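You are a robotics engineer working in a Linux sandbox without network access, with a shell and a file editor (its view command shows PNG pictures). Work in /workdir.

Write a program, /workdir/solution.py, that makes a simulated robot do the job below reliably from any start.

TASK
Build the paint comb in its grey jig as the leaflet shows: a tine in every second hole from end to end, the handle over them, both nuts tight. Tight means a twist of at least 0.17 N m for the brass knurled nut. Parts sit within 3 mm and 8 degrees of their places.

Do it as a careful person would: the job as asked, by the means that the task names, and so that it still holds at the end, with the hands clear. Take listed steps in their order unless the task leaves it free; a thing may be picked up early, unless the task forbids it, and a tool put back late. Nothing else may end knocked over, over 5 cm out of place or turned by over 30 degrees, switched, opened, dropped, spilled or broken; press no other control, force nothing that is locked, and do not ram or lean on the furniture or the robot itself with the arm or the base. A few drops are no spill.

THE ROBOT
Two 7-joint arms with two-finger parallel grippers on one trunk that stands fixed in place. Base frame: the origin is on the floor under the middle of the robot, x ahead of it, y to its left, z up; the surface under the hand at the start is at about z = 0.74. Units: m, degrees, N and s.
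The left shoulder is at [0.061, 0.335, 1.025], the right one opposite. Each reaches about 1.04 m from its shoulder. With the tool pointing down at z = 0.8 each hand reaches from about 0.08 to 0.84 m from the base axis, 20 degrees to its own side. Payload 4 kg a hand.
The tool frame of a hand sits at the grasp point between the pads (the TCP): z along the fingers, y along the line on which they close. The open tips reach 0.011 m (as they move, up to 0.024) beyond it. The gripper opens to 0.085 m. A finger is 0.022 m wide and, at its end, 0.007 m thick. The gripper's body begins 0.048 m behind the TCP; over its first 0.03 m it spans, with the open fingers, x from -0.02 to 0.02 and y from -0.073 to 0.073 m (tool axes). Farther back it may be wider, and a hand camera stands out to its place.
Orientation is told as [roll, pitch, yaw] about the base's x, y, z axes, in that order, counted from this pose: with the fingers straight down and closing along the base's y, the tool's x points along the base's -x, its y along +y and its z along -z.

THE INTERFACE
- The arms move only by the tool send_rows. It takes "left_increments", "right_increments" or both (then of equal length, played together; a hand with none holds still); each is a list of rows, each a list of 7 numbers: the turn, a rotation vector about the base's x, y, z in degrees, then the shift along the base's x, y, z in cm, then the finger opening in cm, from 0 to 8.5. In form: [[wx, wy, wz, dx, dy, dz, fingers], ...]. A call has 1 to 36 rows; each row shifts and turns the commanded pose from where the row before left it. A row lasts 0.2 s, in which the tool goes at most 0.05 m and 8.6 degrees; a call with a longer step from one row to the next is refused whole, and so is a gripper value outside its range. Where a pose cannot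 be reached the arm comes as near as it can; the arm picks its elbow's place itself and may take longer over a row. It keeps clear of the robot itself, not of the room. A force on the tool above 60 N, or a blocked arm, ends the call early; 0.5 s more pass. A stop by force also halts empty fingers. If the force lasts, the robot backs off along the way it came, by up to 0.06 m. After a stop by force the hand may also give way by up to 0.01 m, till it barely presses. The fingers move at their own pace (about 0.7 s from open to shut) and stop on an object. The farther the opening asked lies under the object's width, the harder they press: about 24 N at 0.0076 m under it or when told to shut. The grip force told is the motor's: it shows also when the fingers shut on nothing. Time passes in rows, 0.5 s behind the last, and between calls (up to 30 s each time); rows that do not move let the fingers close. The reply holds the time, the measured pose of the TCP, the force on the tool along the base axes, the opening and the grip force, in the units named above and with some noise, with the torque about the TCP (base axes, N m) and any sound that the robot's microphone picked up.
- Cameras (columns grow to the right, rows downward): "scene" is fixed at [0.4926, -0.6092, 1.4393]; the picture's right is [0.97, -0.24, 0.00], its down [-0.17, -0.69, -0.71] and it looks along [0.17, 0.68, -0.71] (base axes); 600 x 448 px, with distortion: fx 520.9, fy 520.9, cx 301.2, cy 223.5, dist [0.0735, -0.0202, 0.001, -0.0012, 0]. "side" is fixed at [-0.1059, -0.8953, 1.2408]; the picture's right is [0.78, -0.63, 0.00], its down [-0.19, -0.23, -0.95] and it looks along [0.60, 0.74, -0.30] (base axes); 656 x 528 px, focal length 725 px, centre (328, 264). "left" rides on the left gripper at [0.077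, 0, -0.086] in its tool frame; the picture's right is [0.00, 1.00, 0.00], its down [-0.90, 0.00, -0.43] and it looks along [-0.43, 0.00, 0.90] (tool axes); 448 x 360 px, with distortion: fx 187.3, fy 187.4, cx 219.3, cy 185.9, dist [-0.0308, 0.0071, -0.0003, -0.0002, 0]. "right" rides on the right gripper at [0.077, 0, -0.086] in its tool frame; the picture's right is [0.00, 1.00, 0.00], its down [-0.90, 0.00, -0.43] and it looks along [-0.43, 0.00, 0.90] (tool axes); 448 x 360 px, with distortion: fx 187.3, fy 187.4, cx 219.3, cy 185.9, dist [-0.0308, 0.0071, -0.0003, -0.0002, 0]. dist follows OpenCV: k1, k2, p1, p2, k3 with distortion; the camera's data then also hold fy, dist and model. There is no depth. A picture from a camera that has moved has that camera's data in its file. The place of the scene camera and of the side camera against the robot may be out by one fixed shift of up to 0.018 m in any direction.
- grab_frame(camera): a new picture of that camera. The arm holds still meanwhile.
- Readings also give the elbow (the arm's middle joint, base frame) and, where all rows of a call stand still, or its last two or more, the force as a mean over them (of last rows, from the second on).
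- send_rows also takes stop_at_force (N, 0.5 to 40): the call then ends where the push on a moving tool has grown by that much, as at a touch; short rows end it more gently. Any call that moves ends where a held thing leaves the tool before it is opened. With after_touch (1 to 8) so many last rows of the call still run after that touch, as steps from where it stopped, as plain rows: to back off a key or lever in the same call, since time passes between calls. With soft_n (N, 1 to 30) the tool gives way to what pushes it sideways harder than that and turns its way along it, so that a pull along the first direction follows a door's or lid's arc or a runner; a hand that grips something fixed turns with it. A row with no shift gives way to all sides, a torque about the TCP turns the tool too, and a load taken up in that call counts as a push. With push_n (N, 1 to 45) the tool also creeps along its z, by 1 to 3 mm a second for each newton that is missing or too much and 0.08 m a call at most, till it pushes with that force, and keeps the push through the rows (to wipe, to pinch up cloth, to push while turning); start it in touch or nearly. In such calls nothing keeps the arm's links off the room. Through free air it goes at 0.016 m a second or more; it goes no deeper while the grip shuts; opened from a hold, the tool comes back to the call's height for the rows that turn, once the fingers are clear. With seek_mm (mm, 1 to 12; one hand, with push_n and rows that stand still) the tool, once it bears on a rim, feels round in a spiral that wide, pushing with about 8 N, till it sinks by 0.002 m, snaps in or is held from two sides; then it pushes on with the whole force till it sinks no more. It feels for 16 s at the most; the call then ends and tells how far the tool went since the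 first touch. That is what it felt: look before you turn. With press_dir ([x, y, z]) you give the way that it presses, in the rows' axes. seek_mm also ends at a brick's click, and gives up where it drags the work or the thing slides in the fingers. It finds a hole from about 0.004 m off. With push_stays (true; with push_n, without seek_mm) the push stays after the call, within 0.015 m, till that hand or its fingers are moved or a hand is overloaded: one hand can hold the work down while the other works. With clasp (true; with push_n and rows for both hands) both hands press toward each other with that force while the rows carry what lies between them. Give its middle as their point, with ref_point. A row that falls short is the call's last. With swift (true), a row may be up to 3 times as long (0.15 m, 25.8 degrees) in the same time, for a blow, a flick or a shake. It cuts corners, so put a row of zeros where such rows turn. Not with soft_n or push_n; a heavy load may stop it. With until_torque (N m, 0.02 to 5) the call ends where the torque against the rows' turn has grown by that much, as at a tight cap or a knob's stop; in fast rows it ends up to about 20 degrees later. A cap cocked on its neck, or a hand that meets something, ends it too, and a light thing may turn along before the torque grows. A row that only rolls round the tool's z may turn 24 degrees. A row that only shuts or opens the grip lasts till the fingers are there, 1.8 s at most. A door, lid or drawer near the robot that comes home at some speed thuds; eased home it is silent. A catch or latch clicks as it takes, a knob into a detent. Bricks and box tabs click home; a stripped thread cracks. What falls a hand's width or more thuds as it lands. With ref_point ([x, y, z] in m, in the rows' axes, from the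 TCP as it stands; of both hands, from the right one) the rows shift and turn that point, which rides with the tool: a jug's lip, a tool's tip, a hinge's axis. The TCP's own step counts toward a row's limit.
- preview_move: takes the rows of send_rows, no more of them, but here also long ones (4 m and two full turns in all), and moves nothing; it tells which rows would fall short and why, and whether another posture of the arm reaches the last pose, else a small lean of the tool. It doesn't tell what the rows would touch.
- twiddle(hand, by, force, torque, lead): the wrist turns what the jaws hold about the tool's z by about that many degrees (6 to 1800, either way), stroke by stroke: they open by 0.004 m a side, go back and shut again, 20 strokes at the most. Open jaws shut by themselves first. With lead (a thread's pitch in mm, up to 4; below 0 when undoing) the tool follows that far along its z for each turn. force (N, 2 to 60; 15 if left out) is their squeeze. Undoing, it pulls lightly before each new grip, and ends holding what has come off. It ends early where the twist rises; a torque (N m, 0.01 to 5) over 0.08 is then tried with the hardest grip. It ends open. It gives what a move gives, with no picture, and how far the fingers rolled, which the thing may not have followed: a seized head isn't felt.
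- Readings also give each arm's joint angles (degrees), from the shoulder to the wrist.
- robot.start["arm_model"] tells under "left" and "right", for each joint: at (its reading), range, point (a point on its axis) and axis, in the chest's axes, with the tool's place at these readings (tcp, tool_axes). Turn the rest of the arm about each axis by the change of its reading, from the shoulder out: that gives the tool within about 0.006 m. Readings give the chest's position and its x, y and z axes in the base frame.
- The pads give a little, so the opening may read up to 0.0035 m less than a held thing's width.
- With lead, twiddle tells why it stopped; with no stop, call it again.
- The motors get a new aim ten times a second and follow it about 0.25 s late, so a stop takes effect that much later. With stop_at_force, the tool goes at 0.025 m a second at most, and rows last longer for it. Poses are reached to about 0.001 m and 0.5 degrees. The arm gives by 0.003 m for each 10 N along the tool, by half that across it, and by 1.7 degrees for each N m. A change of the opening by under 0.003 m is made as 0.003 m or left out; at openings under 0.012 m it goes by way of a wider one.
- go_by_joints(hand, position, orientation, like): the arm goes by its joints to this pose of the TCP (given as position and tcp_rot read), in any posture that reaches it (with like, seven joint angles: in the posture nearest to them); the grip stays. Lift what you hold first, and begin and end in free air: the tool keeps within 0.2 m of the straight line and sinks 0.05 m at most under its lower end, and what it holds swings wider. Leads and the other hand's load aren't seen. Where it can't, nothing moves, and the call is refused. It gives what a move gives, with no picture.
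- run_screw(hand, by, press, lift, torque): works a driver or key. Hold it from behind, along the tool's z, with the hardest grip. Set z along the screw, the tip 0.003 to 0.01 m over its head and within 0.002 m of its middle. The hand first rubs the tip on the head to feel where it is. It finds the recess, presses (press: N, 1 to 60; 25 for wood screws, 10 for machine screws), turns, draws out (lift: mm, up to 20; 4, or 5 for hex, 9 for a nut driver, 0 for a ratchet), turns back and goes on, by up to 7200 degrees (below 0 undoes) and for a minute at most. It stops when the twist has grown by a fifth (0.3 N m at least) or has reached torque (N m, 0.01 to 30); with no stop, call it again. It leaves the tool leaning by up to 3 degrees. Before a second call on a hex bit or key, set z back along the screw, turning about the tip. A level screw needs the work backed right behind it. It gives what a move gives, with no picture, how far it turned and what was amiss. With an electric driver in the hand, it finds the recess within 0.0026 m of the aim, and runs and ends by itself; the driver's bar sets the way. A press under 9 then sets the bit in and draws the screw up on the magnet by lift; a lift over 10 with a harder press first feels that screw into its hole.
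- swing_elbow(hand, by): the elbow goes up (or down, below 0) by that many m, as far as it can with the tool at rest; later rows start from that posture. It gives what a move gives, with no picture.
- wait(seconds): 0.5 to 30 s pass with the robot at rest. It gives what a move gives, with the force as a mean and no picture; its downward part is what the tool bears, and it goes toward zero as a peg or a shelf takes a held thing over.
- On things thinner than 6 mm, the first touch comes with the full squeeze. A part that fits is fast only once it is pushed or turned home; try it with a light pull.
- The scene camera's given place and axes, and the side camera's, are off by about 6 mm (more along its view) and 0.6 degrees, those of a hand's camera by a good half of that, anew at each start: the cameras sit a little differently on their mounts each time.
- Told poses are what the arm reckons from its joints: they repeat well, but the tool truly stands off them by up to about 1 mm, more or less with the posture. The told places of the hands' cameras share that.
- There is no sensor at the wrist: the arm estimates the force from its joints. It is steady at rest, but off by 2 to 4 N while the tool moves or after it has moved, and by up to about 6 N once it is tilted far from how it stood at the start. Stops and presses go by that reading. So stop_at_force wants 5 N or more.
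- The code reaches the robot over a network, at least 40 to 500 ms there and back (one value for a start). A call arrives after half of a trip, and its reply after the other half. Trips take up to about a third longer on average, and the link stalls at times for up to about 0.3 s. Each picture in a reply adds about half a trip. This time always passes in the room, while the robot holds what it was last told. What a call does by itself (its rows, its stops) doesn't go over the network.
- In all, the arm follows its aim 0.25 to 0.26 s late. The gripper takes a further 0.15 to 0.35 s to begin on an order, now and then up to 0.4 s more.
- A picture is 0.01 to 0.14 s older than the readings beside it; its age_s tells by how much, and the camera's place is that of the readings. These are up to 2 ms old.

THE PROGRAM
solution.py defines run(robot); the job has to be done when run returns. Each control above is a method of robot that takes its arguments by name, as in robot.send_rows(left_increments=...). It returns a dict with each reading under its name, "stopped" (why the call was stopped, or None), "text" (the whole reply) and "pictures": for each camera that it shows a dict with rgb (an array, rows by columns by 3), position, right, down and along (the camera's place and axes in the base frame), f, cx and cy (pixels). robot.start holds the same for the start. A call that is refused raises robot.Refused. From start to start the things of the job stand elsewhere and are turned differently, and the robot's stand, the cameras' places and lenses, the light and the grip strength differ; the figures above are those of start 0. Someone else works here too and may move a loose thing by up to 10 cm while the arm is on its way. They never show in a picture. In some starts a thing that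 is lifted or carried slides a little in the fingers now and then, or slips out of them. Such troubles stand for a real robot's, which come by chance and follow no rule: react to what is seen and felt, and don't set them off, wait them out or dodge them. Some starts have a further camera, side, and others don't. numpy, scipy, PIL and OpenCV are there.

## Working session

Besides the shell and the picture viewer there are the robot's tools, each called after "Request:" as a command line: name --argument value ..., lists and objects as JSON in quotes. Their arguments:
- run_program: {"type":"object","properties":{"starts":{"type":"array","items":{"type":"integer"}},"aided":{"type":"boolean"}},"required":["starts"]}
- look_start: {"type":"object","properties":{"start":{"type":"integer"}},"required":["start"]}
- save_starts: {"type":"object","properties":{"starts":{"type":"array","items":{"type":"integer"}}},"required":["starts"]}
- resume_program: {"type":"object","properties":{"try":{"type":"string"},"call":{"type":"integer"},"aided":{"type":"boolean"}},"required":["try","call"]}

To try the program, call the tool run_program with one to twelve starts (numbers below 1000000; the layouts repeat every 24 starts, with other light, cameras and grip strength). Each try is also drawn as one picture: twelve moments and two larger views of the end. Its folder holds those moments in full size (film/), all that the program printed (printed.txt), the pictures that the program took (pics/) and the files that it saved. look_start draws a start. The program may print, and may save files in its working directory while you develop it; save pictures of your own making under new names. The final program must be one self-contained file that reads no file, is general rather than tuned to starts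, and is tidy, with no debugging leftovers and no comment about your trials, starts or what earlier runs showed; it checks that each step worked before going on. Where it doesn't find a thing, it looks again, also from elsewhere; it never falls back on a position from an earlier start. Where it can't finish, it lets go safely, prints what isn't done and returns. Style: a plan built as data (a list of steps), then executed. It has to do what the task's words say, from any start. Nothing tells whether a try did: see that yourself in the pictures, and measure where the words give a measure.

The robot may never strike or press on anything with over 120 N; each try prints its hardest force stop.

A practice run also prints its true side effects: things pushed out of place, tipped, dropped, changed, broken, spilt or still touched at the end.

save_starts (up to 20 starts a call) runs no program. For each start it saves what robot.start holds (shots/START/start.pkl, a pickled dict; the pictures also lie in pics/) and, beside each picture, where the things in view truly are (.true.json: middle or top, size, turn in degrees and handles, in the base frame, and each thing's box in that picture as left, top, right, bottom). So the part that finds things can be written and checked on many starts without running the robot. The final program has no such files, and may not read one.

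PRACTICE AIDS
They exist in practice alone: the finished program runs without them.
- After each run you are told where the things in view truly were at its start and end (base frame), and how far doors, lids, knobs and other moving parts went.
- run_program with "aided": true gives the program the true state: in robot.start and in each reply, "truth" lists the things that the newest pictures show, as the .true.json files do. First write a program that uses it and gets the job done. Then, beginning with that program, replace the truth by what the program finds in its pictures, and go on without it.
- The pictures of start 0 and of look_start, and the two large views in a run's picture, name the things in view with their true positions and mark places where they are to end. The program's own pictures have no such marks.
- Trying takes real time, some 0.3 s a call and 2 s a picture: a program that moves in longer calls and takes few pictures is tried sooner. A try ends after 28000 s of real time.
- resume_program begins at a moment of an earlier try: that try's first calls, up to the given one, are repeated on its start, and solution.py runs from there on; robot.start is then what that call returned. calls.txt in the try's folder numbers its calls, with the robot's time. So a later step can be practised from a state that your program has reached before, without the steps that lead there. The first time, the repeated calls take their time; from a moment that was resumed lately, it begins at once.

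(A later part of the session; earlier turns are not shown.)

```bash
cd /workdir && cat src/e_job.py
```

```text
# ------------------------------------------------------------------ the job

JIG_SEAT = shift(z=-POCKET_FLOOR)
ASKEW = 0.0011                # a thing that is so much wider than its grip sits askew in the fingers
TIGHT = (0.21, 0.18)          # N m: the twist that a nut has to stand at first, and if the fingers keep sliding on it
STALL = 0.35                  # N m: the twist at which a stroke ends
NIP = 20                      # the last turn of a nut that has stood the twist
STROKES = ((0, 280), (-8, 120), (-12, 120), (-16, 120), (-20, 120), (-25, 100), (-30, 80))   # a hand's lean and sweep
CALIBRATING = ((-125, 0, 0.90, 20), (-45, 0.07, 0.93, -20), (35, 0, 0.89, 0), (110, 0.05, 0.94, 0))
SURVEYING = tuple((twist, -0.075, 0.89, 0) for twist in (-135, -45, 45, 135))


def aligned(pose, like):
    """The same lie of a thing that looks alike from both ends, with the heading nearer to another pose's."""
    return pose if pose[:3, 0] @ like[:3, 0] >= 0 else pose @ frame(yaw=180)


def agrees(one, other, distance, turn):
    return apart(one, other) < distance and turn_between(one, other) < turn


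def in_seat(model, pose, seat):
    off = inverse(seat) @ aligned(pose, seat)
    ends = np.zeros((1, 3)) if model.is_round else np.outer(STUD_PLACES, (1, 0, 0))
    aside = 0.006 if model is NUT else 0.0035
    return np.all(abs(apply(off, ends) - ends) < (aside, aside, 0.0035)) and tilt(off) < 10


class Job:
    """Knows where the things are. The work is the bar's seat in the jig; all other seats are counted from it."""

    def __init__(self, robot):
        self.robot = robot
        self.hands = {side: Hand(robot, side) for side in ("left", "right")}
        self.hand = None          # the hand that is out over the table
        self.work = None
        self.fitted = []          # models and their seats
        self.repairs = []         # steps that come before the next one of the plan, the most urgent last
        self.riding = 0           # how many tines stick in the bar while that is out of its seat
        self.loose = {model: [] for model in (BAR, HANDLE, RACK, TINE, NUT)}
        self.lost = {}            # for a model, a place that wants a close look
        self.boards = np.zeros((1, 3))   # points of the boards, which hinder a grip on what has fallen beside them
        self.failed = []          # poses of a hand at which a grip came to nothing, since the last part went in

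    def use(self, hand):
        """Takes the other hand out of the way."""
        if hand is not self.hand:
            next(other for other in self.hands.values() if other is not hand).park()
            self.hand = hand
        return hand

    @property
    def topmost(self):
        return self.fitted[-1][0] if self.fitted else None

    def things(self, but=()):
        things = [(model, pose) for model, poses in self.loose.items() for pose in poses
                  if not any(pose is other for other in but)]
        things += [(RIDERS, pose) for model, pose in things if model is BAR and self.riding]
        if self.work is not None:
            things += [(model, self.work @ seat) for model, seat in [(JIG, JIG_SEAT)] + self.fitted]
        return things

    def points(self, but=()):
        return np.vstack([apply(pose, filling(model)) for model, pose in self.things(but)] + [self.boards])

    def is_on_jig(self, thing):
        return np.all(abs((inverse(self.work) @ thing)[:2, 3]) < (0.135, 0.07))

    def skyline(self):
        """A height at which a load, and what hangs in it, passes over everything."""
        return self.points()[:, 2].max() + 0.015 + (SHAFT - BAR_HEIGHT) * bool(self.riding)

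    def forget(self, model, thing):
        self.loose[model] = [pose for pose in self.loose[model] if pose is not thing]

    def note_fitted(self, model, seat):
        self.fitted.append((model, seat))
        self.failed.clear()
        self.riding = 0

    def doubt(self, parts):
        """Has parts that were fitted looked for and, if they are out of their seats, fitted again."""
        self.fitted = [part for part in self.fitted if not any(part is other for other in parts)]
        self.repairs += [(f"put the {model.name} back", Job.put_back, model, seat) for model, seat in parts[::-1]]

    def doubt_top(self):
        """Doubts the topmost long part and the tines in it, unless a nut holds it."""
        if self.topmost is HANDLE:
            self.doubt(self.fitted[-1:])
        elif self.topmost in (BAR, TINE):
            self.riding = len(self.fitted) - 1
            self.doubt(self.fitted)

    def uncover(self, model, thing):
        """Has the bar laid aside for a while, if a thing that is hard to get at lies under it."""
        if self.topmost in (BAR, TINE) and self.is_on_jig(thing) and thing[2, 3] < self.work[2, 3]:
            self.doubt_top()
            self.failed.clear()
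            self.repairs += [(f"take the {part.name} out of the jig", Job.take_out, part) for part in (model, BAR)]
            raise Setback(f"the bar is in the way of the {model.name}")

    def recover(self, trouble):
        for hand in self.hands.values():
            hand.resync()
        if isinstance(trouble, Slip):
            self.lost[trouble.model] = trouble.pose

    def prepare(self):
        """Puts right what would hinder the next step."""
        for hand in self.hands.values():
            if hand.is_wound_up or hand.missed:
                hand.park()
        while self.repairs:
            _, action, *arguments = self.repairs[-1]
            action(self, *arguments)
            self.repairs.pop()

    # Finding the loose things

    def calibrate(self, hand, model, things):
        """Finds how a camera sits on its hand, from four views of these things. Returns the views, if they agree."""
        middle = frame(np.mean([pose[:3, 3] for pose in things], axis=0))
        views = hand.circle(middle, CALIBRATING)
        things, sightings = find(views[0], model, middle, 0.2) or things, []
        marks = [(0, 0, model.plan[2])] if model.is_round else np.linspace(model.holes[0], model.holes[-1], 3)
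        for view, (number, thing) in product(views, enumerate(things)):
            pose, score = refit(view, model, thing, 1.4 * model.freedom)
            view.items.append((model, pose, "%.2f" % score)) #DBG
            if score > 0.45:
                sightings.append((view, number, view.project(apply(pose, marks))))
        if len({view for view, _, _ in sightings}) < len(views):
            trace("sightings", len(sightings)) #DBG
            return None
        mount, things, miss = adjust_mount(things, leeway(20, 20, 10, 0, 2, 5), marks, sightings)
        level = min(model.levels, key=lambda level: abs(level - things[0][2, 3]))
        if all(abs(thing[2, 3] - level) < 0.004 and tilt(thing) < 1 for thing in things):
            things = [frame((*thing[:2, 3], level), angles(thing)[0]) for thing in things]
            mount, _, miss = adjust_mount(things, leeway(20, 20, 0.5, 0, 0.2, 5), marks, sightings)
        trace("mount", hand.side, brief(mount), round(miss, 2), len(sightings), model.name, brief(things[0])) #DBG
        if miss > 0.7:
            return None
        hand.mount = mount
        for view in views:
            view.remount(mount)
        return views

    def take_stock(self, views, model, place):
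        """Brings what is known of one kind of thing round a place up to date. Returns whether none is missing."""
        before = self.loose[model]
        wanted = model.count - sum(other is model for other, _ in self.fitted) - self.riding * (model is TINE)
        others = cKDTree(self.points(before))
        fits = []
        for pose, score in locate(views, model, place, 0.22, self.things(before)):
            if model is NUT and apart(pose, place) < 0.03 and pose[:3, 2] @ place[:3, 2] < 0:
                pose = pose @ OTHER_FACE    # its faces look alike, so it is taken to lie as it was let go
            if lowest(model.placed(pose)) < BOARD + 0.008 or others.query(apply(pose, filling(model)))[0].min() < 0.01:
                fits.append((pose, score - 0.08 * sum(apart(pose, missed) < 0.03 for missed in self.failed)))
        outer = [pose for pose in before if apart(pose, place) > 0.12]
        unmoved = [pose for pose in outer if any(apart(pose, other) < 0.01 for other, _ in fits)]
        fits = [(pose, score) for pose, score in fits if all(apart(pose, other) > 0.01 for other in unmoved)]
        unseen = [pose for pose in outer if not any(pose is other for other in unmoved)]
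        self.loose[model] = (unmoved + distinct(model, fits) + unseen)[:wanted]
        complete = len(self.loose[model]) == wanted
        vague = [pose for pose, score in fits if score > (model.least_score if complete else 0.35)
                 and apart(pose, place) > 0.07 and (score < 0.75 or tilt(pose) > 5)]
        if vague:
            self.lost[model] = min(vague, key=lambda pose: apart(pose, place))
        racked = [pose[:3, 3] for pose in self.loose[TINE] if abs(pose[2, 3] - TINE.levels[0]) < 0.004]
        if len(racked) == TINE.count:
            self.loose[RACK] = [frame((*np.mean(racked, 0)[:2], BOARD), bearing(longest_direction(racked)))]
        trace("stock", model.name, [brief(pose) for pose in self.loose[model]], "vague" * len(vague)) #DBG
        return complete

    def search(self, model):
        """Looks from four sides where a thing was lost, and then at other places till none is missing."""
        start, visited = self.lost.get(model, self.work), []
        places = sorted((frame((x, y, TABLE)) for x in (0.45, 0.69) for y in (-0.27, 0, 0.27, 0.54)),
                        key=lambda place: -apart(place, start))
        for _ in range(10):
            if model not in self.lost and not places:
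                break
            place = self.lost[model] if model in self.lost else places.pop()
            hand = min(self.hands.values(),
                       key=lambda hand: apart(place, frame(hand.shoulder)) - 0.08 * (hand is self.hand))
            views = self.use(hand).circle(place, SURVEYING)
            self.lost[model] = place
            visited.append(place)
            self.boards = np.unique(np.vstack([self.boards, board_points(views, place)]), axis=0)
            complete = self.take_stock(views, model, place)
            if any(apart(self.lost[model], other) < 0.03 for other in visited):
                del self.lost[model]
                if complete:
                    break
        if not self.loose[model]:
            self.failed.clear()
            raise Setback(f"no {model.name} was found")

    # Finding the work

    def long_parts(self):
        """The jig and the topmost long part in it, with their seats."""
        return [(JIG, JIG_SEAT)] + [part for part in self.fitted if not part[0].is_round][-1:]

    def fit_work(self, view, guess, freedom, coming=()):
        """Fits the work as a whole and then by its top. Returns its pose, a score and whether the top was seen well."""
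        solids = [solid for model, seat in (*self.fitted, *coming) for solid in model.placed(guess @ seat)]
        sights = []
        for model, seat in self.long_parts():
            top = model.placed(guess @ seat)[0][:, 2].max()
            above = [solid for solid in solids if not (model is HANDLE and np.ptp(solid, axis=0).max() > 0.05)]
            sights.append((view.without(above, top + 0.002), model.moved(seat)))
        pose, score = fit(sights, guess, freedom)
        finer, agreement = fit(sights[-1:], pose, leeway(1, 1, 0, 0, 0, 0.5))
        view.items += [(model, finer @ seat, "%.2f/%.2f" % (score, agreement)) for model, seat in self.long_parts()] #DBG
        if score > 0.35: trace("work", brief(finer), round(score, 2), round(agreement, 2), brief(inverse(guess) @ finer)) #DBG
        return (finer, score, True) if agreement > 0.5 else (pose, score, False)

    def spot_work(self, view, around, radius, coming):
        """Looks for the work within a radius of a pose. Returns whether it was seen."""
        guesses = [] if self.work is None else [self.work]
        for model, seat in self.long_parts():
            for pose in candidates(view, model, TABLE + POCKET_FLOOR + seat[2, 3], around[:2, 3], radius):
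                outwards = frame(yaw=bearing(pose[:3, 3] - self.hands["left"].shoulder))
                guess = aligned(pose, outwards if self.work is None else self.work) @ inverse(seat)
                guesses.append(self.fit_work(view, guess, JIG.freedom, coming)[0])
        fits = [self.fit_work(view, guess, JIG.freedom, coming) for guess in guesses if guess[0, 3] > NEAR_EDGE]
        pose, score, _ = max(fits, key=lambda entry: entry[1], default=(None, 0, False))
        if score > JIG.least_score:
            self.work = pose
        return score > JIG.least_score

    def scan_for_work(self, coming):
        """Looks from above, and then from one place after another. Returns whether the work was seen."""
        hand = self.hand
        ways = [(hand, pose) for pose in hand.lookouts()]
        ways.insert(0, (hand, frame((hand.aim[0] - 0.05, hand.aim[1], 1.0), angles(ways[0][1])[0])))
        if not hand.load:
            ways += [(other, pose) for other in self.hands.values() if other is not hand for pose in other.lookouts()]
        for hand, pose in ways:
            self.use(hand).travel(pose, None if hand.load else 0.085)
            if self.spot_work(hand.examine(), hand.pose, 0.4, coming):
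                return True
        return False

    def across_work(self, hand):
        """A pose from which the camera sees the work from end to end, also past a long load."""
        poses = [frame((*self.work[:2, 3], 0.95), angles(self.work)[0] + turn) @ shift(0.05) for turn in (-90, 90)]
        return min((pose for pose in poses if abs(hand.twist(pose)) < 150),
                   key=lambda pose: abs(hand.twist(pose) - hand.twist(hand.pose))
                   + 3000 * np.linalg.norm(hand.shortfall(pose)))

    def find_work(self, coming=()):
        """Finds the work afresh, till a view across it shows it where it was last seen."""
        hand = self.hand
        for _ in range(4):
            before = self.work
            if before is not None:
                self.use(hand).travel(self.across_work(hand))
                if self.spot_work(hand.examine(), before, 0.13, coming):
                    if agrees(self.work, before, 0.03, 15):
                        return
                    continue
            if not self.scan_for_work(coming):
                break
        self.doubt_top()
        raise Setback("the jig was not seen to stand still with its parts")

    def visit_work(self, hand, viewpoint, coming=()):
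        """Brings the hand to a viewpoint, which depends on the work, and measures the work from there.

        Where the fingers hide too much of it, a view across it that shows it in the same place will do.
        """
        confirmed = False
        for _ in range(3):
< truncated lines 276-438 >
...d, 0.004)
        hand.back_off(0.05)

    def sight_stud(self, view, seat):
        """Sets the work right by the stud that a nut is to go on."""
        guess = raised(self.work @ seat, -THREAD_LENGTH)
        stud, score = refit(view, STUD, guess, STUD.freedom)
        trace("stud", brief(stud), round(score, 2), brief(inverse(guess) @ stud)) #DBG
        view.items.append((STUD, stud, "%.2f" % score)) #DBG
        if score > STUD.least_score:
            self.work = shift(*(stud - guess)[:3, 3]) @ self.work

    def count_tines(self, hand):
        """Looks past the handle in the fingers whether all tines are still in their holes."""
        def is_missing(model, seat):
            head = view.project(apply(self.work @ seat, model.solids[0]))
            shown = view.shows(head)
            return model is TINE and shown.mean() > 0.4 and view.sample(view.tints["green"], head)[shown].max() < 0.3

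        hand.travel(shift(*0.05 * hand.aimed[:2, 0]) @ hand.aimed, over=self.skyline())
        view = hand.examine()
        trace("count", [(round(float(view.shows(h).mean()), 2), round(float(view.sample(view.tints["green"], h).max()), 2)) for h in [view.project(apply(self.work @ s, m.solids[0])) for m, s in self.fitted[1:]]]) #DBG
        missing = [part for part in self.fitted if is_missing(*part)]
        if missing:
            self.doubt(missing)
            raise Setback("a tine is no longer seen in its hole")

    def insert(self, hand, seat):
        """Lowers the load into its seat, trying one spot after another, and lets go of it there."""
        def goal(spot=np.eye(4)):
            return self.work @ ending @ spot @ inverse(hand.held)

        def viewpoint():
            nonlocal ending
            pose = self.ending(hand, model, hand.held, hand.width, seat, self.points())[1]
            if pose is None:
                self.put_down(hand)
                raise Setback(f"the {model.name} has to be gripped anew")
            ending = inverse(self.work) @ pose
            if model.is_round:
                return raised(goal(shift(0.022 if model is NUT else 0)), fitting.entry + 0.014)
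            return min((raised(goal(shift(y=aside)), fitting.entry + 0.03) for aside in (-0.04, 0.04)),
                       key=lambda pose: apart(pose, frame(hand.shoulder)))

        model, fitting, ending = hand.load, FITTINGS[hand.load], None
        for attempt, spot in enumerate(fitting.spots):
            if attempt % (len(fitting.spots) // 3 if model.is_round else 3) == 0:
                view = self.visit_work(hand, viewpoint)
                if model is NUT:
                    self.sight_stud(view, seat)
                if model is HANDLE:
                    self.count_tines(hand)
                if not model.is_round:
                    hand.move(raised(goal(spot), fitting.entry + 0.008))
                    hand.examine()
            hand.move(raised(goal(spot), fitting.entry + (0.007 if attempt == 0 else 0.004)))
            trace("aim", model.name, attempt, "off", brief(inverse(self.work @ ending) @ hand.pose @ hand.held)) #DBG
            left = self.sink(hand, goal(spot), fitting)
            trace("sunk", model.name, round(left * 1000, 1)) #DBG
            if left < -0.0038:
                break
            if left < fitting.slack:
                hand.resync()
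                hand.rise(0.001)
                hand.release()
                hand.rise(0.03)
                return
            if model is TINE and abs(left - fitting.entry) < 0.008:
                hand.held = inverse(hand.pose) @ raised(hand.pose @ hand.held, fitting.entry - left)
            hand.rise(max(fitting.entry - left, 0) + 0.004, 0.005)
        hand.rise(fitting.entry + 0.01, 0.005)
        self.put_down(hand)
        self.search(model)
        self.find_work()
        self.doubt_top()
        raise Setback(f"the {model.name} did not go into its seat")

    @staticmethod
    def sink(hand, goal, fitting):
        """Lowers the load as far as it goes. Returns the height by which the hand stays above its goal."""
        def left():
            return hand.pose[2, 3] - goal[2, 3]

        if hand.feel(raised(goal, max(fitting.entry - 0.005, 0)), 0.0015) > 0.002:
            return left()
        if fitting.entry > 0.02:
            hand.feel(goal if fitting.fall else raised(goal, 0.004), 0.004, force=8)
        if not fitting.fall:
            hand.feel(raised(goal, -0.008), force=8)
        return left()

    def sits(self, hand, model, seat):
        """Whether pictures show a part in its seat, if need be those from further sides."""
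        def viewpoint():
            if model.is_round:
                return frame((*(self.work @ seat)[:2, 3], 0.90), *hand.aim[3:5])
            return self.across_work(hand)

        first, goal = self.visit_work(hand, viewpoint, [(model, seat)]), self.work @ seat
        freedom = {TINE: leeway(3, 3, 0), NUT: leeway(3, 3, 4)}.get(model, leeway(4, 3, 4, 0, 1.5, 1))
        studs = BAR.placed(self.work)[1:] if model is HANDLE else []
        for stations in [()] if model is TINE else [SURVEYING[1::2], SURVEYING[::3]]:
            views = [first, *hand.circle(goal, stations)]
            pose, score = fit([(view.without(studs), model) for view in views], goal, freedom)
            trace("sits", model.name, brief(inverse(goal) @ pose), round(score, 2)) #DBG
            for view in views: view.items.append((model, pose, "%.2f" % score)) #DBG
            if score > model.least_score and in_seat(model, pose, goal):
                return True
        return False

    # The steps

    def look_over(self, side, models):
        """Checks a camera on the first of these kinds of thing that serves, and notes where they all are."""
        hand = self.use(self.hands[side])
        for lookout in hand.lookouts():
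            hand.travel(lookout, 0.085)
            view = hand.look()
            for gauge in models:
                things = find(view, gauge, lookout, 0.3)
                views = things and self.calibrate(hand, gauge, things)
                if views:
                    for model in models:
                        if not self.take_stock(views, model, frame(np.mean([pose[:3, 3] for pose in things], axis=0))):
                            for pose in find(view, model, lookout, 0.45):
                                if all(apart(pose, other) > 0.03 for other in self.loose[model]):
                                    self.lost.setdefault(model, pose)
                    return
        raise Setback("nothing was seen to stand still")

    def fit_part(self, model, seat):
        load = self.hand.load
        if load not in (None, model):
            self.put_down(self.hand)
            self.search(load)
        if not self.hand.load:
            trusted = model in self.lost or not self.loose[model]
            if trusted:
                self.search(model)
            thing = min(self.loose[model], key=lambda pose: apart(pose, self.work @ seat))
            if in_seat(model, thing, self.work @ seat):
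                self.forget(model, thing)
                self.note_fitted(model, seat)
                return
            if model is NUT and in_seat(model, thing, raised(self.work @ seat, -THREAD_LENGTH)):
                thing[:] = thing @ OTHER_FACE   # it slid down the stud, as its thread takes from one face only
            if sum(apart(thing, pose) < 0.05 for pose in self.failed) >= 2:
                self.uncover(model, thing)
            lies_true = not model.is_round or tilt(thing) < 1 or model is TINE and on_clear_table(thing)
            direct = self.plan(model, thing, seat) if lies_true else None
            hold = direct or self.plan(model, thing, None)
            if hold is None:
                self.drag(model, thing)
            self.pick(model, thing, hold, trusted)
            if not direct or hold.hand.width > hold.grip.width + ASKEW:
                self.put_down(hold.hand)
                raise Setback(f"the {model.name} was laid down for a better grip")
        self.insert(self.hand, seat)
        self.lost[model] = self.work @ seat
        if not self.sits(self.hand, model, seat):
            raise Setback(f"the {model.name} is not seen in its seat")
        del self.lost[model]
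        self.note_fitted(model, seat)

    def take_out(self, model):
        """Lays a loose part that is in the jig on the table."""
        if not self.hand.load:
            self.lost.setdefault(model, self.work)
            self.search(model)
            thing = next(filter(self.is_on_jig, self.loose[model]), None)
            if thing is None:
                return
            hold = self.plan(model, thing, None)
            if hold is None:
                self.drag(model, thing)
            self.pick(model, thing, hold, True)
        self.put_down(self.hand)
        raise Setback(f"the {model.name} was laid aside")

    def put_back(self, model, seat):
        self.lost.setdefault(model, self.work)
        self.fit_part(model, seat)

    def tighten(self, seat):
        """Runs a nut down its stud, stroke by stroke, till it stands a twist."""
        def on_nut(yaw):
            return frame(axis + grip.centre, yaw) @ grasp(grip, lean)

        def arc(first, last, drop):
            count = int(abs(last - first) / (8.01 if lean else 20.01)) + 1
            return sum((hand.rows_to(raised(on_nut(first + (last - first) * k / count), -drop * k / count))
                        for k in range(1, count + 1)), [])

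        def height():
            return (self.fitted[-1][1] - seat)[2, 3]

        def break_off(reason):
            hand.opening = grip.width + PLAY
            hand.run(hand.still())
            hand.rise(0.05)
            raise Setback(reason)

        def viewpoint():
            nonlocal axis, middle
            axis = (self.work @ seat)[:3, 3]
            middle = hand.free_yaw(axis)
            return raised(on_nut(middle + sweep / 2), 0.05)

        if self.topmost is not NUT or apart(self.fitted[-1][1], seat) > 0.01:
            self.fit_part(NUT, raised(seat, THREAD_LENGTH))
        grip, axis, middle = NUT.grips[0], (self.work @ seat)[:3, 3], 0
        hands = sorted(self.hands.values(), key=lambda hand: hand is not self.hand)
        for (lean, sweep), hand in product(STROKES, hands):
            if all(hand.reaches(on_nut(hand.free_yaw(axis) + k * sweep / 2)) for k in (-1, 0, 1)):
                break
        else:
            raise Setback("the nut is out of reach")
        trace("screw", hand.side, lean, sweep) #DBG
        hand.opening = grip.width + PLAY
        self.visit_work(hand, viewpoint)
        viewpoint()
        if hand.feel(on_nut(middle + sweep / 2), 0.004) > 0.003:
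            break_off("the fingers did not come down round the nut")
        to_turn = 360 * height() / THREAD_PITCH
        while to_turn > -1500:
            seen, score = refit(hand.look(), NUT, frame(axis + (0, 0, height())), leeway(3, 3, 0))
            trace("nut", round(2160 - to_turn), brief(inverse(frame(axis)) @ seen), round(score, 2)) #DBG
            if score > 0.4:
                axis = axis + 0.6 * np.r_[seen[:2, 3] - axis[:2], 0]
            hand.move(on_nut(middle + sweep / 2))
            if not hand.shut_on(grip):
                if np.isclose(height(), THREAD_LENGTH):     # its thread has not taken, so it may have fallen off
                    self.lost[NUT] = self.work @ self.fitted.pop()[1]
                break_off("the fingers did not shut on the nut")
            hand.send(arc(middle + sweep / 2, middle - sweep / 2, 0.001), until_torque=STALL)
            to_turn -= max(middle + sweep / 2 - hand.aim[3], 20)
            self.fitted[-1] = NUT, raised(seat, max(to_turn, 0) / 360 * THREAD_PITCH)
            hand.opening = grip.width + 0.009
            checking = to_turn < -100
            hand.run(hand.still() + arc(hand.aim[3], middle + (15 if checking else sweep / 2), 0))
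            if checking:
                torque = float(np.interp(-to_turn, (400, 1000), TIGHT))
                hand.reading = self.robot.twiddle(hand=hand.side, by=30, force=30, torque=torque, lead=1)
                trace_call(hand, 0, {}) #DBG
                hand.resync()
                if "twist" in (hand.reading["stopped"] or ""):
                    break
                if "nothing" in (hand.reading["stopped"] or ""):
                    break_off("the fingers came off the nut")
                hand.run(hand.rows_to(on_nut(hand.aim[3])) + arc(hand.aim[3], middle + sweep / 2, 0))
        else:
            break_off("the nut does not get tight")
        hand.move(on_nut(hand.aim[3]))
        hand.shut_on(grip)
        hand.run(arc(hand.aim[3], hand.aim[3] - NIP, 0) + hand.still())
        hand.release()
        hand.rise(0.03)
        if not self.sits(hand, NUT, seat):
            raise Setback("the nut is tight, but not down on the handle")

    def withdraw(self):
        for hand in self.hands.values():
            if hand.load:
                self.put_down(hand)
            hand.park()


def nut_seat(place, height=0.0):
    return shift(place, 0, BAR_HEIGHT + PLATE_HEIGHT + height)


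PLAN = [
    ("look over the tines and nuts", Job.look_over, "right", (TINE, NUT)),
    ("look over the bar and handle", Job.look_over, "left", (BAR, HANDLE)),
    ("find the jig", Job.find_work),
    ("lay the bar in the jig", Job.fit_part, BAR, shift()),
    *[(f"put a tine into hole {hole}", Job.fit_part, TINE, shift(*BAR.holes[hole - 1])) for hole in (1, 3, 5, 7, 9)],
    ("set the handle over the tines", Job.fit_part, HANDLE, shift(z=BAR_HEIGHT)),
    ("set the first nut on its stud", Job.fit_part, NUT, nut_seat(STUD_PLACES[0], THREAD_LENGTH)),
    ("tighten the first nut", Job.tighten, nut_seat(STUD_PLACES[0])),
    ("set the second nut on its stud", Job.fit_part, NUT, nut_seat(STUD_PLACES[1], THREAD_LENGTH)),
    ("tighten the second nut", Job.tighten, nut_seat(STUD_PLACES[1])),
]
ATTEMPTS = 20


def perform(job, name, action, *arguments):
    """Does one step, with further attempts after a setback. Returns whether it is done."""
    for _ in range(ATTEMPTS):
        try:
            job.prepare()
            action(job, *arguments)
            return True
        except (Setback, job.robot.Refused, ValueError, cv2.error) as trouble:   # the last two: a fit that broke down
            print(f"{name}: {trouble}")
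            trace("SETBACK", name, trouble, "" if isinstance(trouble, Setback) else traceback.format_exc()) #DBG
            job.recover(trouble)
    return False


def run(robot):
    job = Job(robot)
    for number, step in enumerate(PLAN):
        if not checkpoint(job, number, step[0]): continue #DBG
        if not perform(job, *step):
            print("Not done:", "; ".join(name for name, *_ in job.repairs[::-1] + PLAN[number:]))
            job.repairs.clear()
            break
    else:
        print("The comb is built.")
    perform(job, "take the hands away", Job.withdraw)
```

```bash
cd /workdir && sed -n 272,440p src/e_job.py
```

```text
        Where the fingers hide too much of it, a view across it that shows it in the same place will do.
        """
        confirmed = False
        for _ in range(3):
            self.use(hand).travel(viewpoint(), over=self.skyline() if hand.load else 0.87)
            view = hand.examine()
            pose, score, exact = self.fit_work(view, self.work, leeway(3, 3, 0, 0, 0, 1), coming)
            if hand.aim[4] > 25:            # from so low, the pocket's wall is taken for the end of the bar
                pose = pose @ shift(-(inverse(self.work) @ pose)[0, 3])
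            if score > 0.4 and agrees(pose, self.work, 0.006 if exact else 0.009, 2.5):
                if exact and self.fitted:   # from so near, the bare jig shows only one of its ends
                    self.work = pose
                return view
            if confirmed:
                return view
            before = self.work
            self.find_work(coming)
            confirmed = agrees(self.work, before, 0.004, 2)
        raise Setback("the jig is not where it was seen")

    # Planning

    def manages(self, hand, pose):
        _, lean, roll = angles(pose)
        return -37 < lean < 15 and abs(roll) < 15 or self.use(hand).manages(pose)

    def ending(self, hand, model, held, width, seat, points, limit=np.inf):
        """The cost and the pose of the best way to let go of a load in a seat or, with no seat, on the table."""
        opening = round(width + PLAY, 3)
        if seat is None:
            goals, rise = restings(model, held, opening, self.work, points), 0.03
        else:
            goals, rise = seatings(model, self.work @ seat, held), FITTINGS[model].entry + 0.01
        goals = [(cost + stance(hand, pose @ inverse(held), opening, rise, points), pose)
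                 for cost, pose in goals if cost < limit]
        return next(((cost, pose) for cost, pose in sorted(goals, key=lambda goal: goal[0])
                     if cost < limit and self.manages(hand, pose @ inverse(held))), (np.inf, None))

    def plan(self, model, thing, seat):
        """The best hold on a thing with which it can be brought to a seat or, with no seat, to the table."""
        options = [hold for hand in self.hands.values() for hold in holds(hand, model, thing)]
        for hold in options:
            failures = sum(agrees(hold.pose, pose, 0.03, 30) for pose in self.failed)
            hold.cost += 4 * (hold.hand is not self.hand) + (30 * failures if failures < 3 else np.inf)
        there, floor = self.points([thing]), min(lowest(model.placed(thing)), BOARD + 0.003)
        here = np.vstack([there, apply(thing, filling(model))])
        best, least, limit, endings = None, np.inf, np.inf, {}
        for hold in sorted(options, key=lambda hold: hold.cost):
            if hold.cost >= limit:
                break
            held = in_hand(model, thing, hold.pose)
            key = hold.hand, tuple(held.round(3).ravel())
            if endings.get(key) == np.inf or underside(hold.pose, hold.opening) < floor + 0.001:
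                continue
            cost = hold.cost + stance(hold.hand, hold.pose, hold.opening, FITTINGS[model].entry + 0.02, here)
            if cost < limit and clearance(hold.pose, hold.grip.width, there) > -0.001:
                if key not in endings:
                    endings[key], _ = self.ending(hold.hand, model, held, hold.grip.width, seat, there,
                                                  least - hold.cost)
                if cost + endings[key] < least and self.manages(hold.hand, hold.pose):
                    best, least = hold, cost + endings[key]
                    limit = min(limit, cost + 10 if seat is None and endings[key] < UNTURNED else least)
        trace("plan", model.name, brief(thing), "relay" * (seat is None), round(least, 1), best and (best.hand.side, brief(best.pose), best.grip.centre)) #DBG
        return best

    def plan_drag(self, model, thing):
        """A hand, its pose on a thing and a shift that brings it to where it can be gripped, or else nearer."""
        def passes(hand, pose, way):
            path = (shift(*share * way) @ pose for share in (0.25, 0.5, 0.75, 1))
            return all(stance(hand, step, 0.0, 0.02, points) < np.inf for step in path) and self.manages(hand, pose)

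        points = self.points()
        options = touches(self.hands.values(), model, thing, points)
        drags = []
        for way in escapes(model, thing, self.work, points)[:16]:
            touch = next((touch for touch in options if passes(*touch, way)), None)
            if touch and self.plan(model, shift(*way) @ thing, None):
                return *touch, way
            drags.append(touch and way[0] < -0.02 and (*touch, way))
        if any(drags[:8]):
            return next(drag for drag in drags if drag)
        self.uncover(model, thing)
        raise Setback(f"no hand can get at the {model.name}")

    # Handling

    def drag(self, model, thing):
        """Presses the shut fingertips on a thing that cannot be gripped and draws it towards the open."""
        self.forget(model, thing)
        self.lost[model] = thing
        hand, pose, way = self.plan_drag(model, thing)
        trace("drag", model.name, brief(thing), hand.side, brief(pose), np.round(way * 1000)) #DBG
        self.use(hand).travel(raised(pose, 0.005) @ shift(z=0.06), 0.0)
        hand.feel(raised(pose, 0.005), 0.004)
        if 0.001 < hand.feel(raised(pose, -0.008)) < 0.012:
            hand.resync()
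            hand.rise(-0.002)
            hand.send(hand.rows_to(shift(*way) @ hand.aimed, 0.004), stop_at_force=15)
            self.lost[model] = shift(*way / 2) @ thing
        hand.rise(0.006)
        hand.back_off(0.05)
        raise Setback(f"the {model.name} had to be drawn into the open")

    def pick(self, model, thing, hold, trusted):
        """Comes down on a thing, grips and lifts it. One that is not trusted to lie there must be seen first."""
        def sighted(reach, turn):
            view = hand.look().without(others, above=apply(thing, model.middle)[2] + 0.015)
            freedom = leeway(reach, reach, 0) if model.is_round else leeway(reach, reach, reach / 4, 0, 0, turn)
            seen, score = recheck(view, model, pose @ held, freedom)
            trace("sighted", model.name, brief(seen), round(score, 2), "off", brief(inverse(pose) @ seen @ inverse(held))) #DBG
            view.items.append((model, seen, "%.2f" % score)) #DBG
            return seen @ inverse(held) if score > 0.45 and agrees(seen, pose @ held, 0.002 * reach, 3 * turn) else None

        hand, pose, held = self.use(hold.hand), hold.pose, in_hand(model, thing, hold.pose)
        self.forget(model, thing)
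        self.lost[model] = thing
        others = [solid for other, place in self.things() for solid in other.placed(place)]
        hand.travel(pose @ shift(z=max(0.045, 0.87 - pose[2, 3])), hold.opening)
        seen = sighted(4, 1.5)
        if seen is None and not trusted:
            raise Setback(f"the {model.name} is not where it was seen")
        pose = pose if seen is None else seen
        self.failed.append(pose)            # till the fingers have shut on the thing
        hand.move(hand.nearest(pose @ shift(z=0.035)))
        hand.feel(pose, 0.004)
        seen = sighted(2, 0.7)
        pose = pose if seen is None else seen
        off = abs((inverse(hand.pose) @ pose)[:3, 3])
        there = np.all(off < (0.007, 0.004, 0.006))
        if there and np.any(off[:2] > (0.0015, 0.001)):
            hand.move(pose)
        if not (there and hand.shut_on(hold.grip)):
            hand.opening = hold.opening
            hand.run(hand.still())
            hand.back_off(0.05)
            raise Setback(f"the fingers did not shut on the {model.name}")
        del self.lost[model], self.failed[-1]
        off = inverse(hand.pose) @ pose
        hand.load, hand.held = model, frame(off[:3, 3] * (1, 0, 1), lean=angles(off)[1]) @ held
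        self.lift(hand)

    def lift(self, hand):
        """Takes the load up; one that lies under the bar is first drawn out from there."""
        load = apply(inverse(self.work) @ hand.pose @ hand.held, filling(hand.load))
        if self.fitted and load[:, 2].max() < 0.005 and np.all(abs(load[:, :2]) < (0.11, 0.02), axis=1).any():
            side = np.sign((inverse(self.work) @ hand.pose @ shift(z=0.05))[1, 3])
            hand.rise(0.008)
            hand.feel(hand.nearest(shift(*(0.075 * side * self.work[:3, 1])) @ hand.aimed), 0.005, force=10)
        upright = tilt(hand.pose @ hand.held) < 20 and hand.load is TINE
        hand.rise(SHAFT + 0.008 if upright else 0.035, 0.012)

    def put_down(self, hand):
        """Lays the load on a free part of the table in front of the robot."""
        model = hand.load
        rest = self.ending(hand, model, hand.held, hand.width, None, self.points())[1]
        if rest is None:
            rest = hand.pose @ hand.held
            rest = raised(rest, TABLE - lowest(model.placed(rest)))
        elif not any(hand.travel(raised(rest @ inverse(hand.held), 0.035), over=self.skyline()) for _ in range(2)):
            hand.give_up(rest @ inverse(hand.held))
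        trace("rest", brief(rest), brief(rest @ inverse(hand.held))) #DBG
        hand.feel(raised(rest @ inverse(hand.held), -0.001), 0.003)
        self.lost[model] = hand.pose @ hand.held @ shift(*model.middle)
        hand.rise(0.001)
        hand.release()
        if abs(hand.aim[5]) > 35:           # drawn back on the level, the upper finger tips the thing the right way
            hand.feel(shift(*0.03 * hand.pose[:2, 2]) @ hand.aimed, 0.004)
        hand.back_off(0.05)
```

```bash
cd /workdir && grep -n "locate bar\|SETBACK\|stock bar" runs/069_start9/debug.txt | cut -c1-220 | head -50; echo; grep -n "locate bar\|SETBACK\|stock bar" runs/069_start0/debug.txt | cut -c1-220 | head -40
```

```text
37:  40.8 #22 locate bar [((650.9 486.6 749.1|179.8 -0.2 0.0), (1.01)), ((593.6 483.3 859.9|-179.5 -56.6 82.9), (0.07))]
38:  40.8 #22 stock bar [(650.9 486.6 749.1|179.8 -0.2 0.0)] 
386: 362.2 #212 SETBACK set the handle over the tines the jig was not seen to stand still with its parts 
411: 401.1 #233 locate bar [((681.8 243.4 783.9|-87.0 10.1 -0.8), (0.2)), ((644.2 -18.8 755.5|178.7 -0.0 -65.5), (0.08))]
412: 401.1 #233 stock bar [] 
421: 414.7 #241 locate bar [((684.7 165.5 797.8|90.8 -29.0 -0.6), (0.1)), ((649.0 -27.3 761.1|178.7 0.5 148.1), (0.07))]
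422: 414.7 #241 stock bar [] 
431: 429.4 #249 locate bar [((620.7 -22.5 750.6|178.0 2.2 -34.6), (0.04))]
432: 429.4 #249 stock bar [] 
441: 444.0 #257 locate bar [((690.2 251.3 798.9|90.0 -0.1 -27.4), (0.91)), ((894.9 281.1 817.4|77.9 -2.6 0.1), (0.06)), ((656.3 216.8 837.9|-71.8 -22.3 -29.9), (0.06)), ((713.4 164.4 755.4|168.2 57.1 -5.9), (0.09))]
442: 444.0 #257 stock bar [] 
452: 465.2 #266 locate bar [((671.3 -44.8 788.8|166.8 -24.4 -0.8), (0.08))]
453: 465.2 #266 stock bar [] 
463: 481.7 #275 locate bar [((674.6 240.9 829.4|88.7 -1.5 -100.8), (0.14))]
464: 481.7 #275 stock bar [] 
474: 498.6 #284 locate bar []
475: 498.6 #284 stock bar [] 
485: 514.1 #293 locate bar [((684.1 330.1 805.3|-97.3 -30.9 -168.1), (0.09))]
486: 514.1 #293 stock bar [] 
495: 528.0 #301 locate bar []
496: 528.0 #301 stock bar [] 
497: 528.0 #301 SETBACK set the handle over the tines no bar was found 
506: 542.5 #309 locate bar [((685.0 177.6 796.0|-87.8 8.2 -0.6), (0.07)), ((661.4 -22.9 748.4|179.1 2.6 0.1), (0.07))]
507: 542.5 #309 stock bar [] 
516: 556.0 #317 locate bar [((685.1 172.8 794.3|-88.5 28.4 0.1), (0.09)), ((676.8 -16.6 759.0|-179.4 -3.4 174.4), (0.08))]
517: 556.0 #317 stock bar [] 
526: 570.9 #325 locate bar [((619.9 -17.4 753.2|180.0 8.6 -61.6), (0.03))]
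527: 570.9 #325 stock bar [] 
536: 585.4 #333 locate bar [((690.1 251.2 798.8|90.0 -0.1 -27.4), (0.91)), ((898.3 280.0 810.0|76.1 -6.8 0.1), (0.05)), ((665.6 179.8 841.8|87.2 44.1 -168.3), (0.03)), ((651.3 133.8 755.1|95.6 -8.7 -167.7), (0.07))]
537: 585.4 #333 stock bar [] 
547: 606.9 #342 locate bar [((676.2 -56.9 798.9|-171.5 17.6 -0.4), (0.07))]
548: 606.9 #342 stock bar [] 
558: 624.2 #351 locate bar [((659.4 241.0 827.0|88.6 -1.7 82.6), (0.14))]
559: 624.2 #351 stock bar [] 
569: 640.7 #360 locate bar []
570: 640.7 #360 stock bar [] 
580: 656.2 #369 locate bar [((695.8 338.3 803.6|-95.9 -30.5 83.6), (0.07))]
581: 656.2 #369 stock bar [] 
590: 669.9 #377 locate bar []
591: 669.9 #377 stock bar [] 
592: 669.9 #377 SETBACK set the handle over the tines no bar was found 

36:  38.6 #22 locate bar [((577.3 227.5 748.9|-172.6 0.4 0.0), (1.02))]
37:  38.6 #22 stock bar [(577.3 227.5 748.9|-172.6 0.4 0.0)] 
79:  82.8 #46 SETBACK bury lab: laid down 
283: 293.6 #181 SETBACK put a tine into hole 9 the bar is in the way of the tine 
292: 307.7 #189 locate bar [((628.4 13.9 792.6|-89.9 0.0 -0.0), (0.38)), ((649.5 184.5 752.8|-141.1 52.0 -90.5), (0.0))]
293: 307.7 #189 stock bar [] 
302: 322.6 #197 locate bar [((628.3 14.1 792.4|-89.9 -0.1 -0.1), (0.34)), ((846.2 73.3 809.4|84.4 10.5 -0.1), (0.1))]
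303: 322.6 #197 stock bar [] 
312: 337.9 #205 locate bar [((628.0 13.9 792.2|-89.9 -0.0 0.0), (0.33))]
313: 337.9 #205 stock bar [] 
323: 357.1 #214 locate bar [((625.3 120.0 792.8|-90.0 -0.3 -23.7), (0.09)), ((838.7 81.7 823.2|84.9 10.6 113.6), (0.06))]
324: 357.1 #214 stock bar [] 
333: 371.3 #222 locate bar [((631.8 62.4 775.2|-85.4 -16.6 -2.2), (0.14)), ((644.4 61.5 785.9|108.5 32.6 -0.5), (0.04))]
334: 371.3 #222 stock bar [] 
344: 388.4 #231 locate bar [((633.4 -60.0 806.8|150.0 -49.3 48.2), (0.09))]
345: 388.4 #231 stock bar [] 
354: 401.6 #239 locate bar [((225.7 -222.9 831.5|67.9 35.4 124.7), (0.18))]
355: 401.6 #239 stock bar [] 
365: 418.3 #248 locate bar []
366: 418.3 #248 stock bar [] 
375: 431.1 #256 locate bar []
376: 431.1 #256 stock bar [] 
377: 431.1 #256 SETBACK put a tine into hole 9 no bar was found 
386: 444.8 #264 locate bar [((627.5 49.0 791.7|-89.8 -0.1 -0.0), (0.5)), ((847.3 86.3 810.7|84.1 9.8 0.3), (0.08)), ((600.3 167.8 763.0|122.9 -57.8 147.0), (0.03))]
387: 444.8 #264 stock bar [] 
396: 460.8 #272 locate bar [((628.0 49.0 792.2|89.9 0.2 -0.3), (0.57)), ((845.5 71.7 808.5|84.3 10.4 -0.3), (0.06))]
397: 460.8 #272 stock bar [(628.0 49.0 792.2|89.9 0.2 -0.3)] vague
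414: 484.1 #284 SETBACK put a tine into hole 9 the bar was laid aside 
423: 499.0 #292 locate bar [((431.6 50.5 740.7|134.6 0.8 0.0), (1.03)), ((475.7 65.5 838.3|118.4 33.0 -151.9), (0.13))]
424: 499.0 #292 stock bar [(431.6 50.5 740.7|134.6 0.8 0.0)] 
454: 534.9 #313 SETBACK put a tine into hole 9 the tine was laid aside 
475: 566.1 #330 locate bar [((457.9 24.7 740.4|135.0 -0.0 0.0), (0.22)), ((533.1 48.1 825.1|-113.8 -53.6 9.5), (0.19))]
476: 566.1 #330 stock bar [(431.6 50.5 740.7|134.6 0.8 0.0)] 
```

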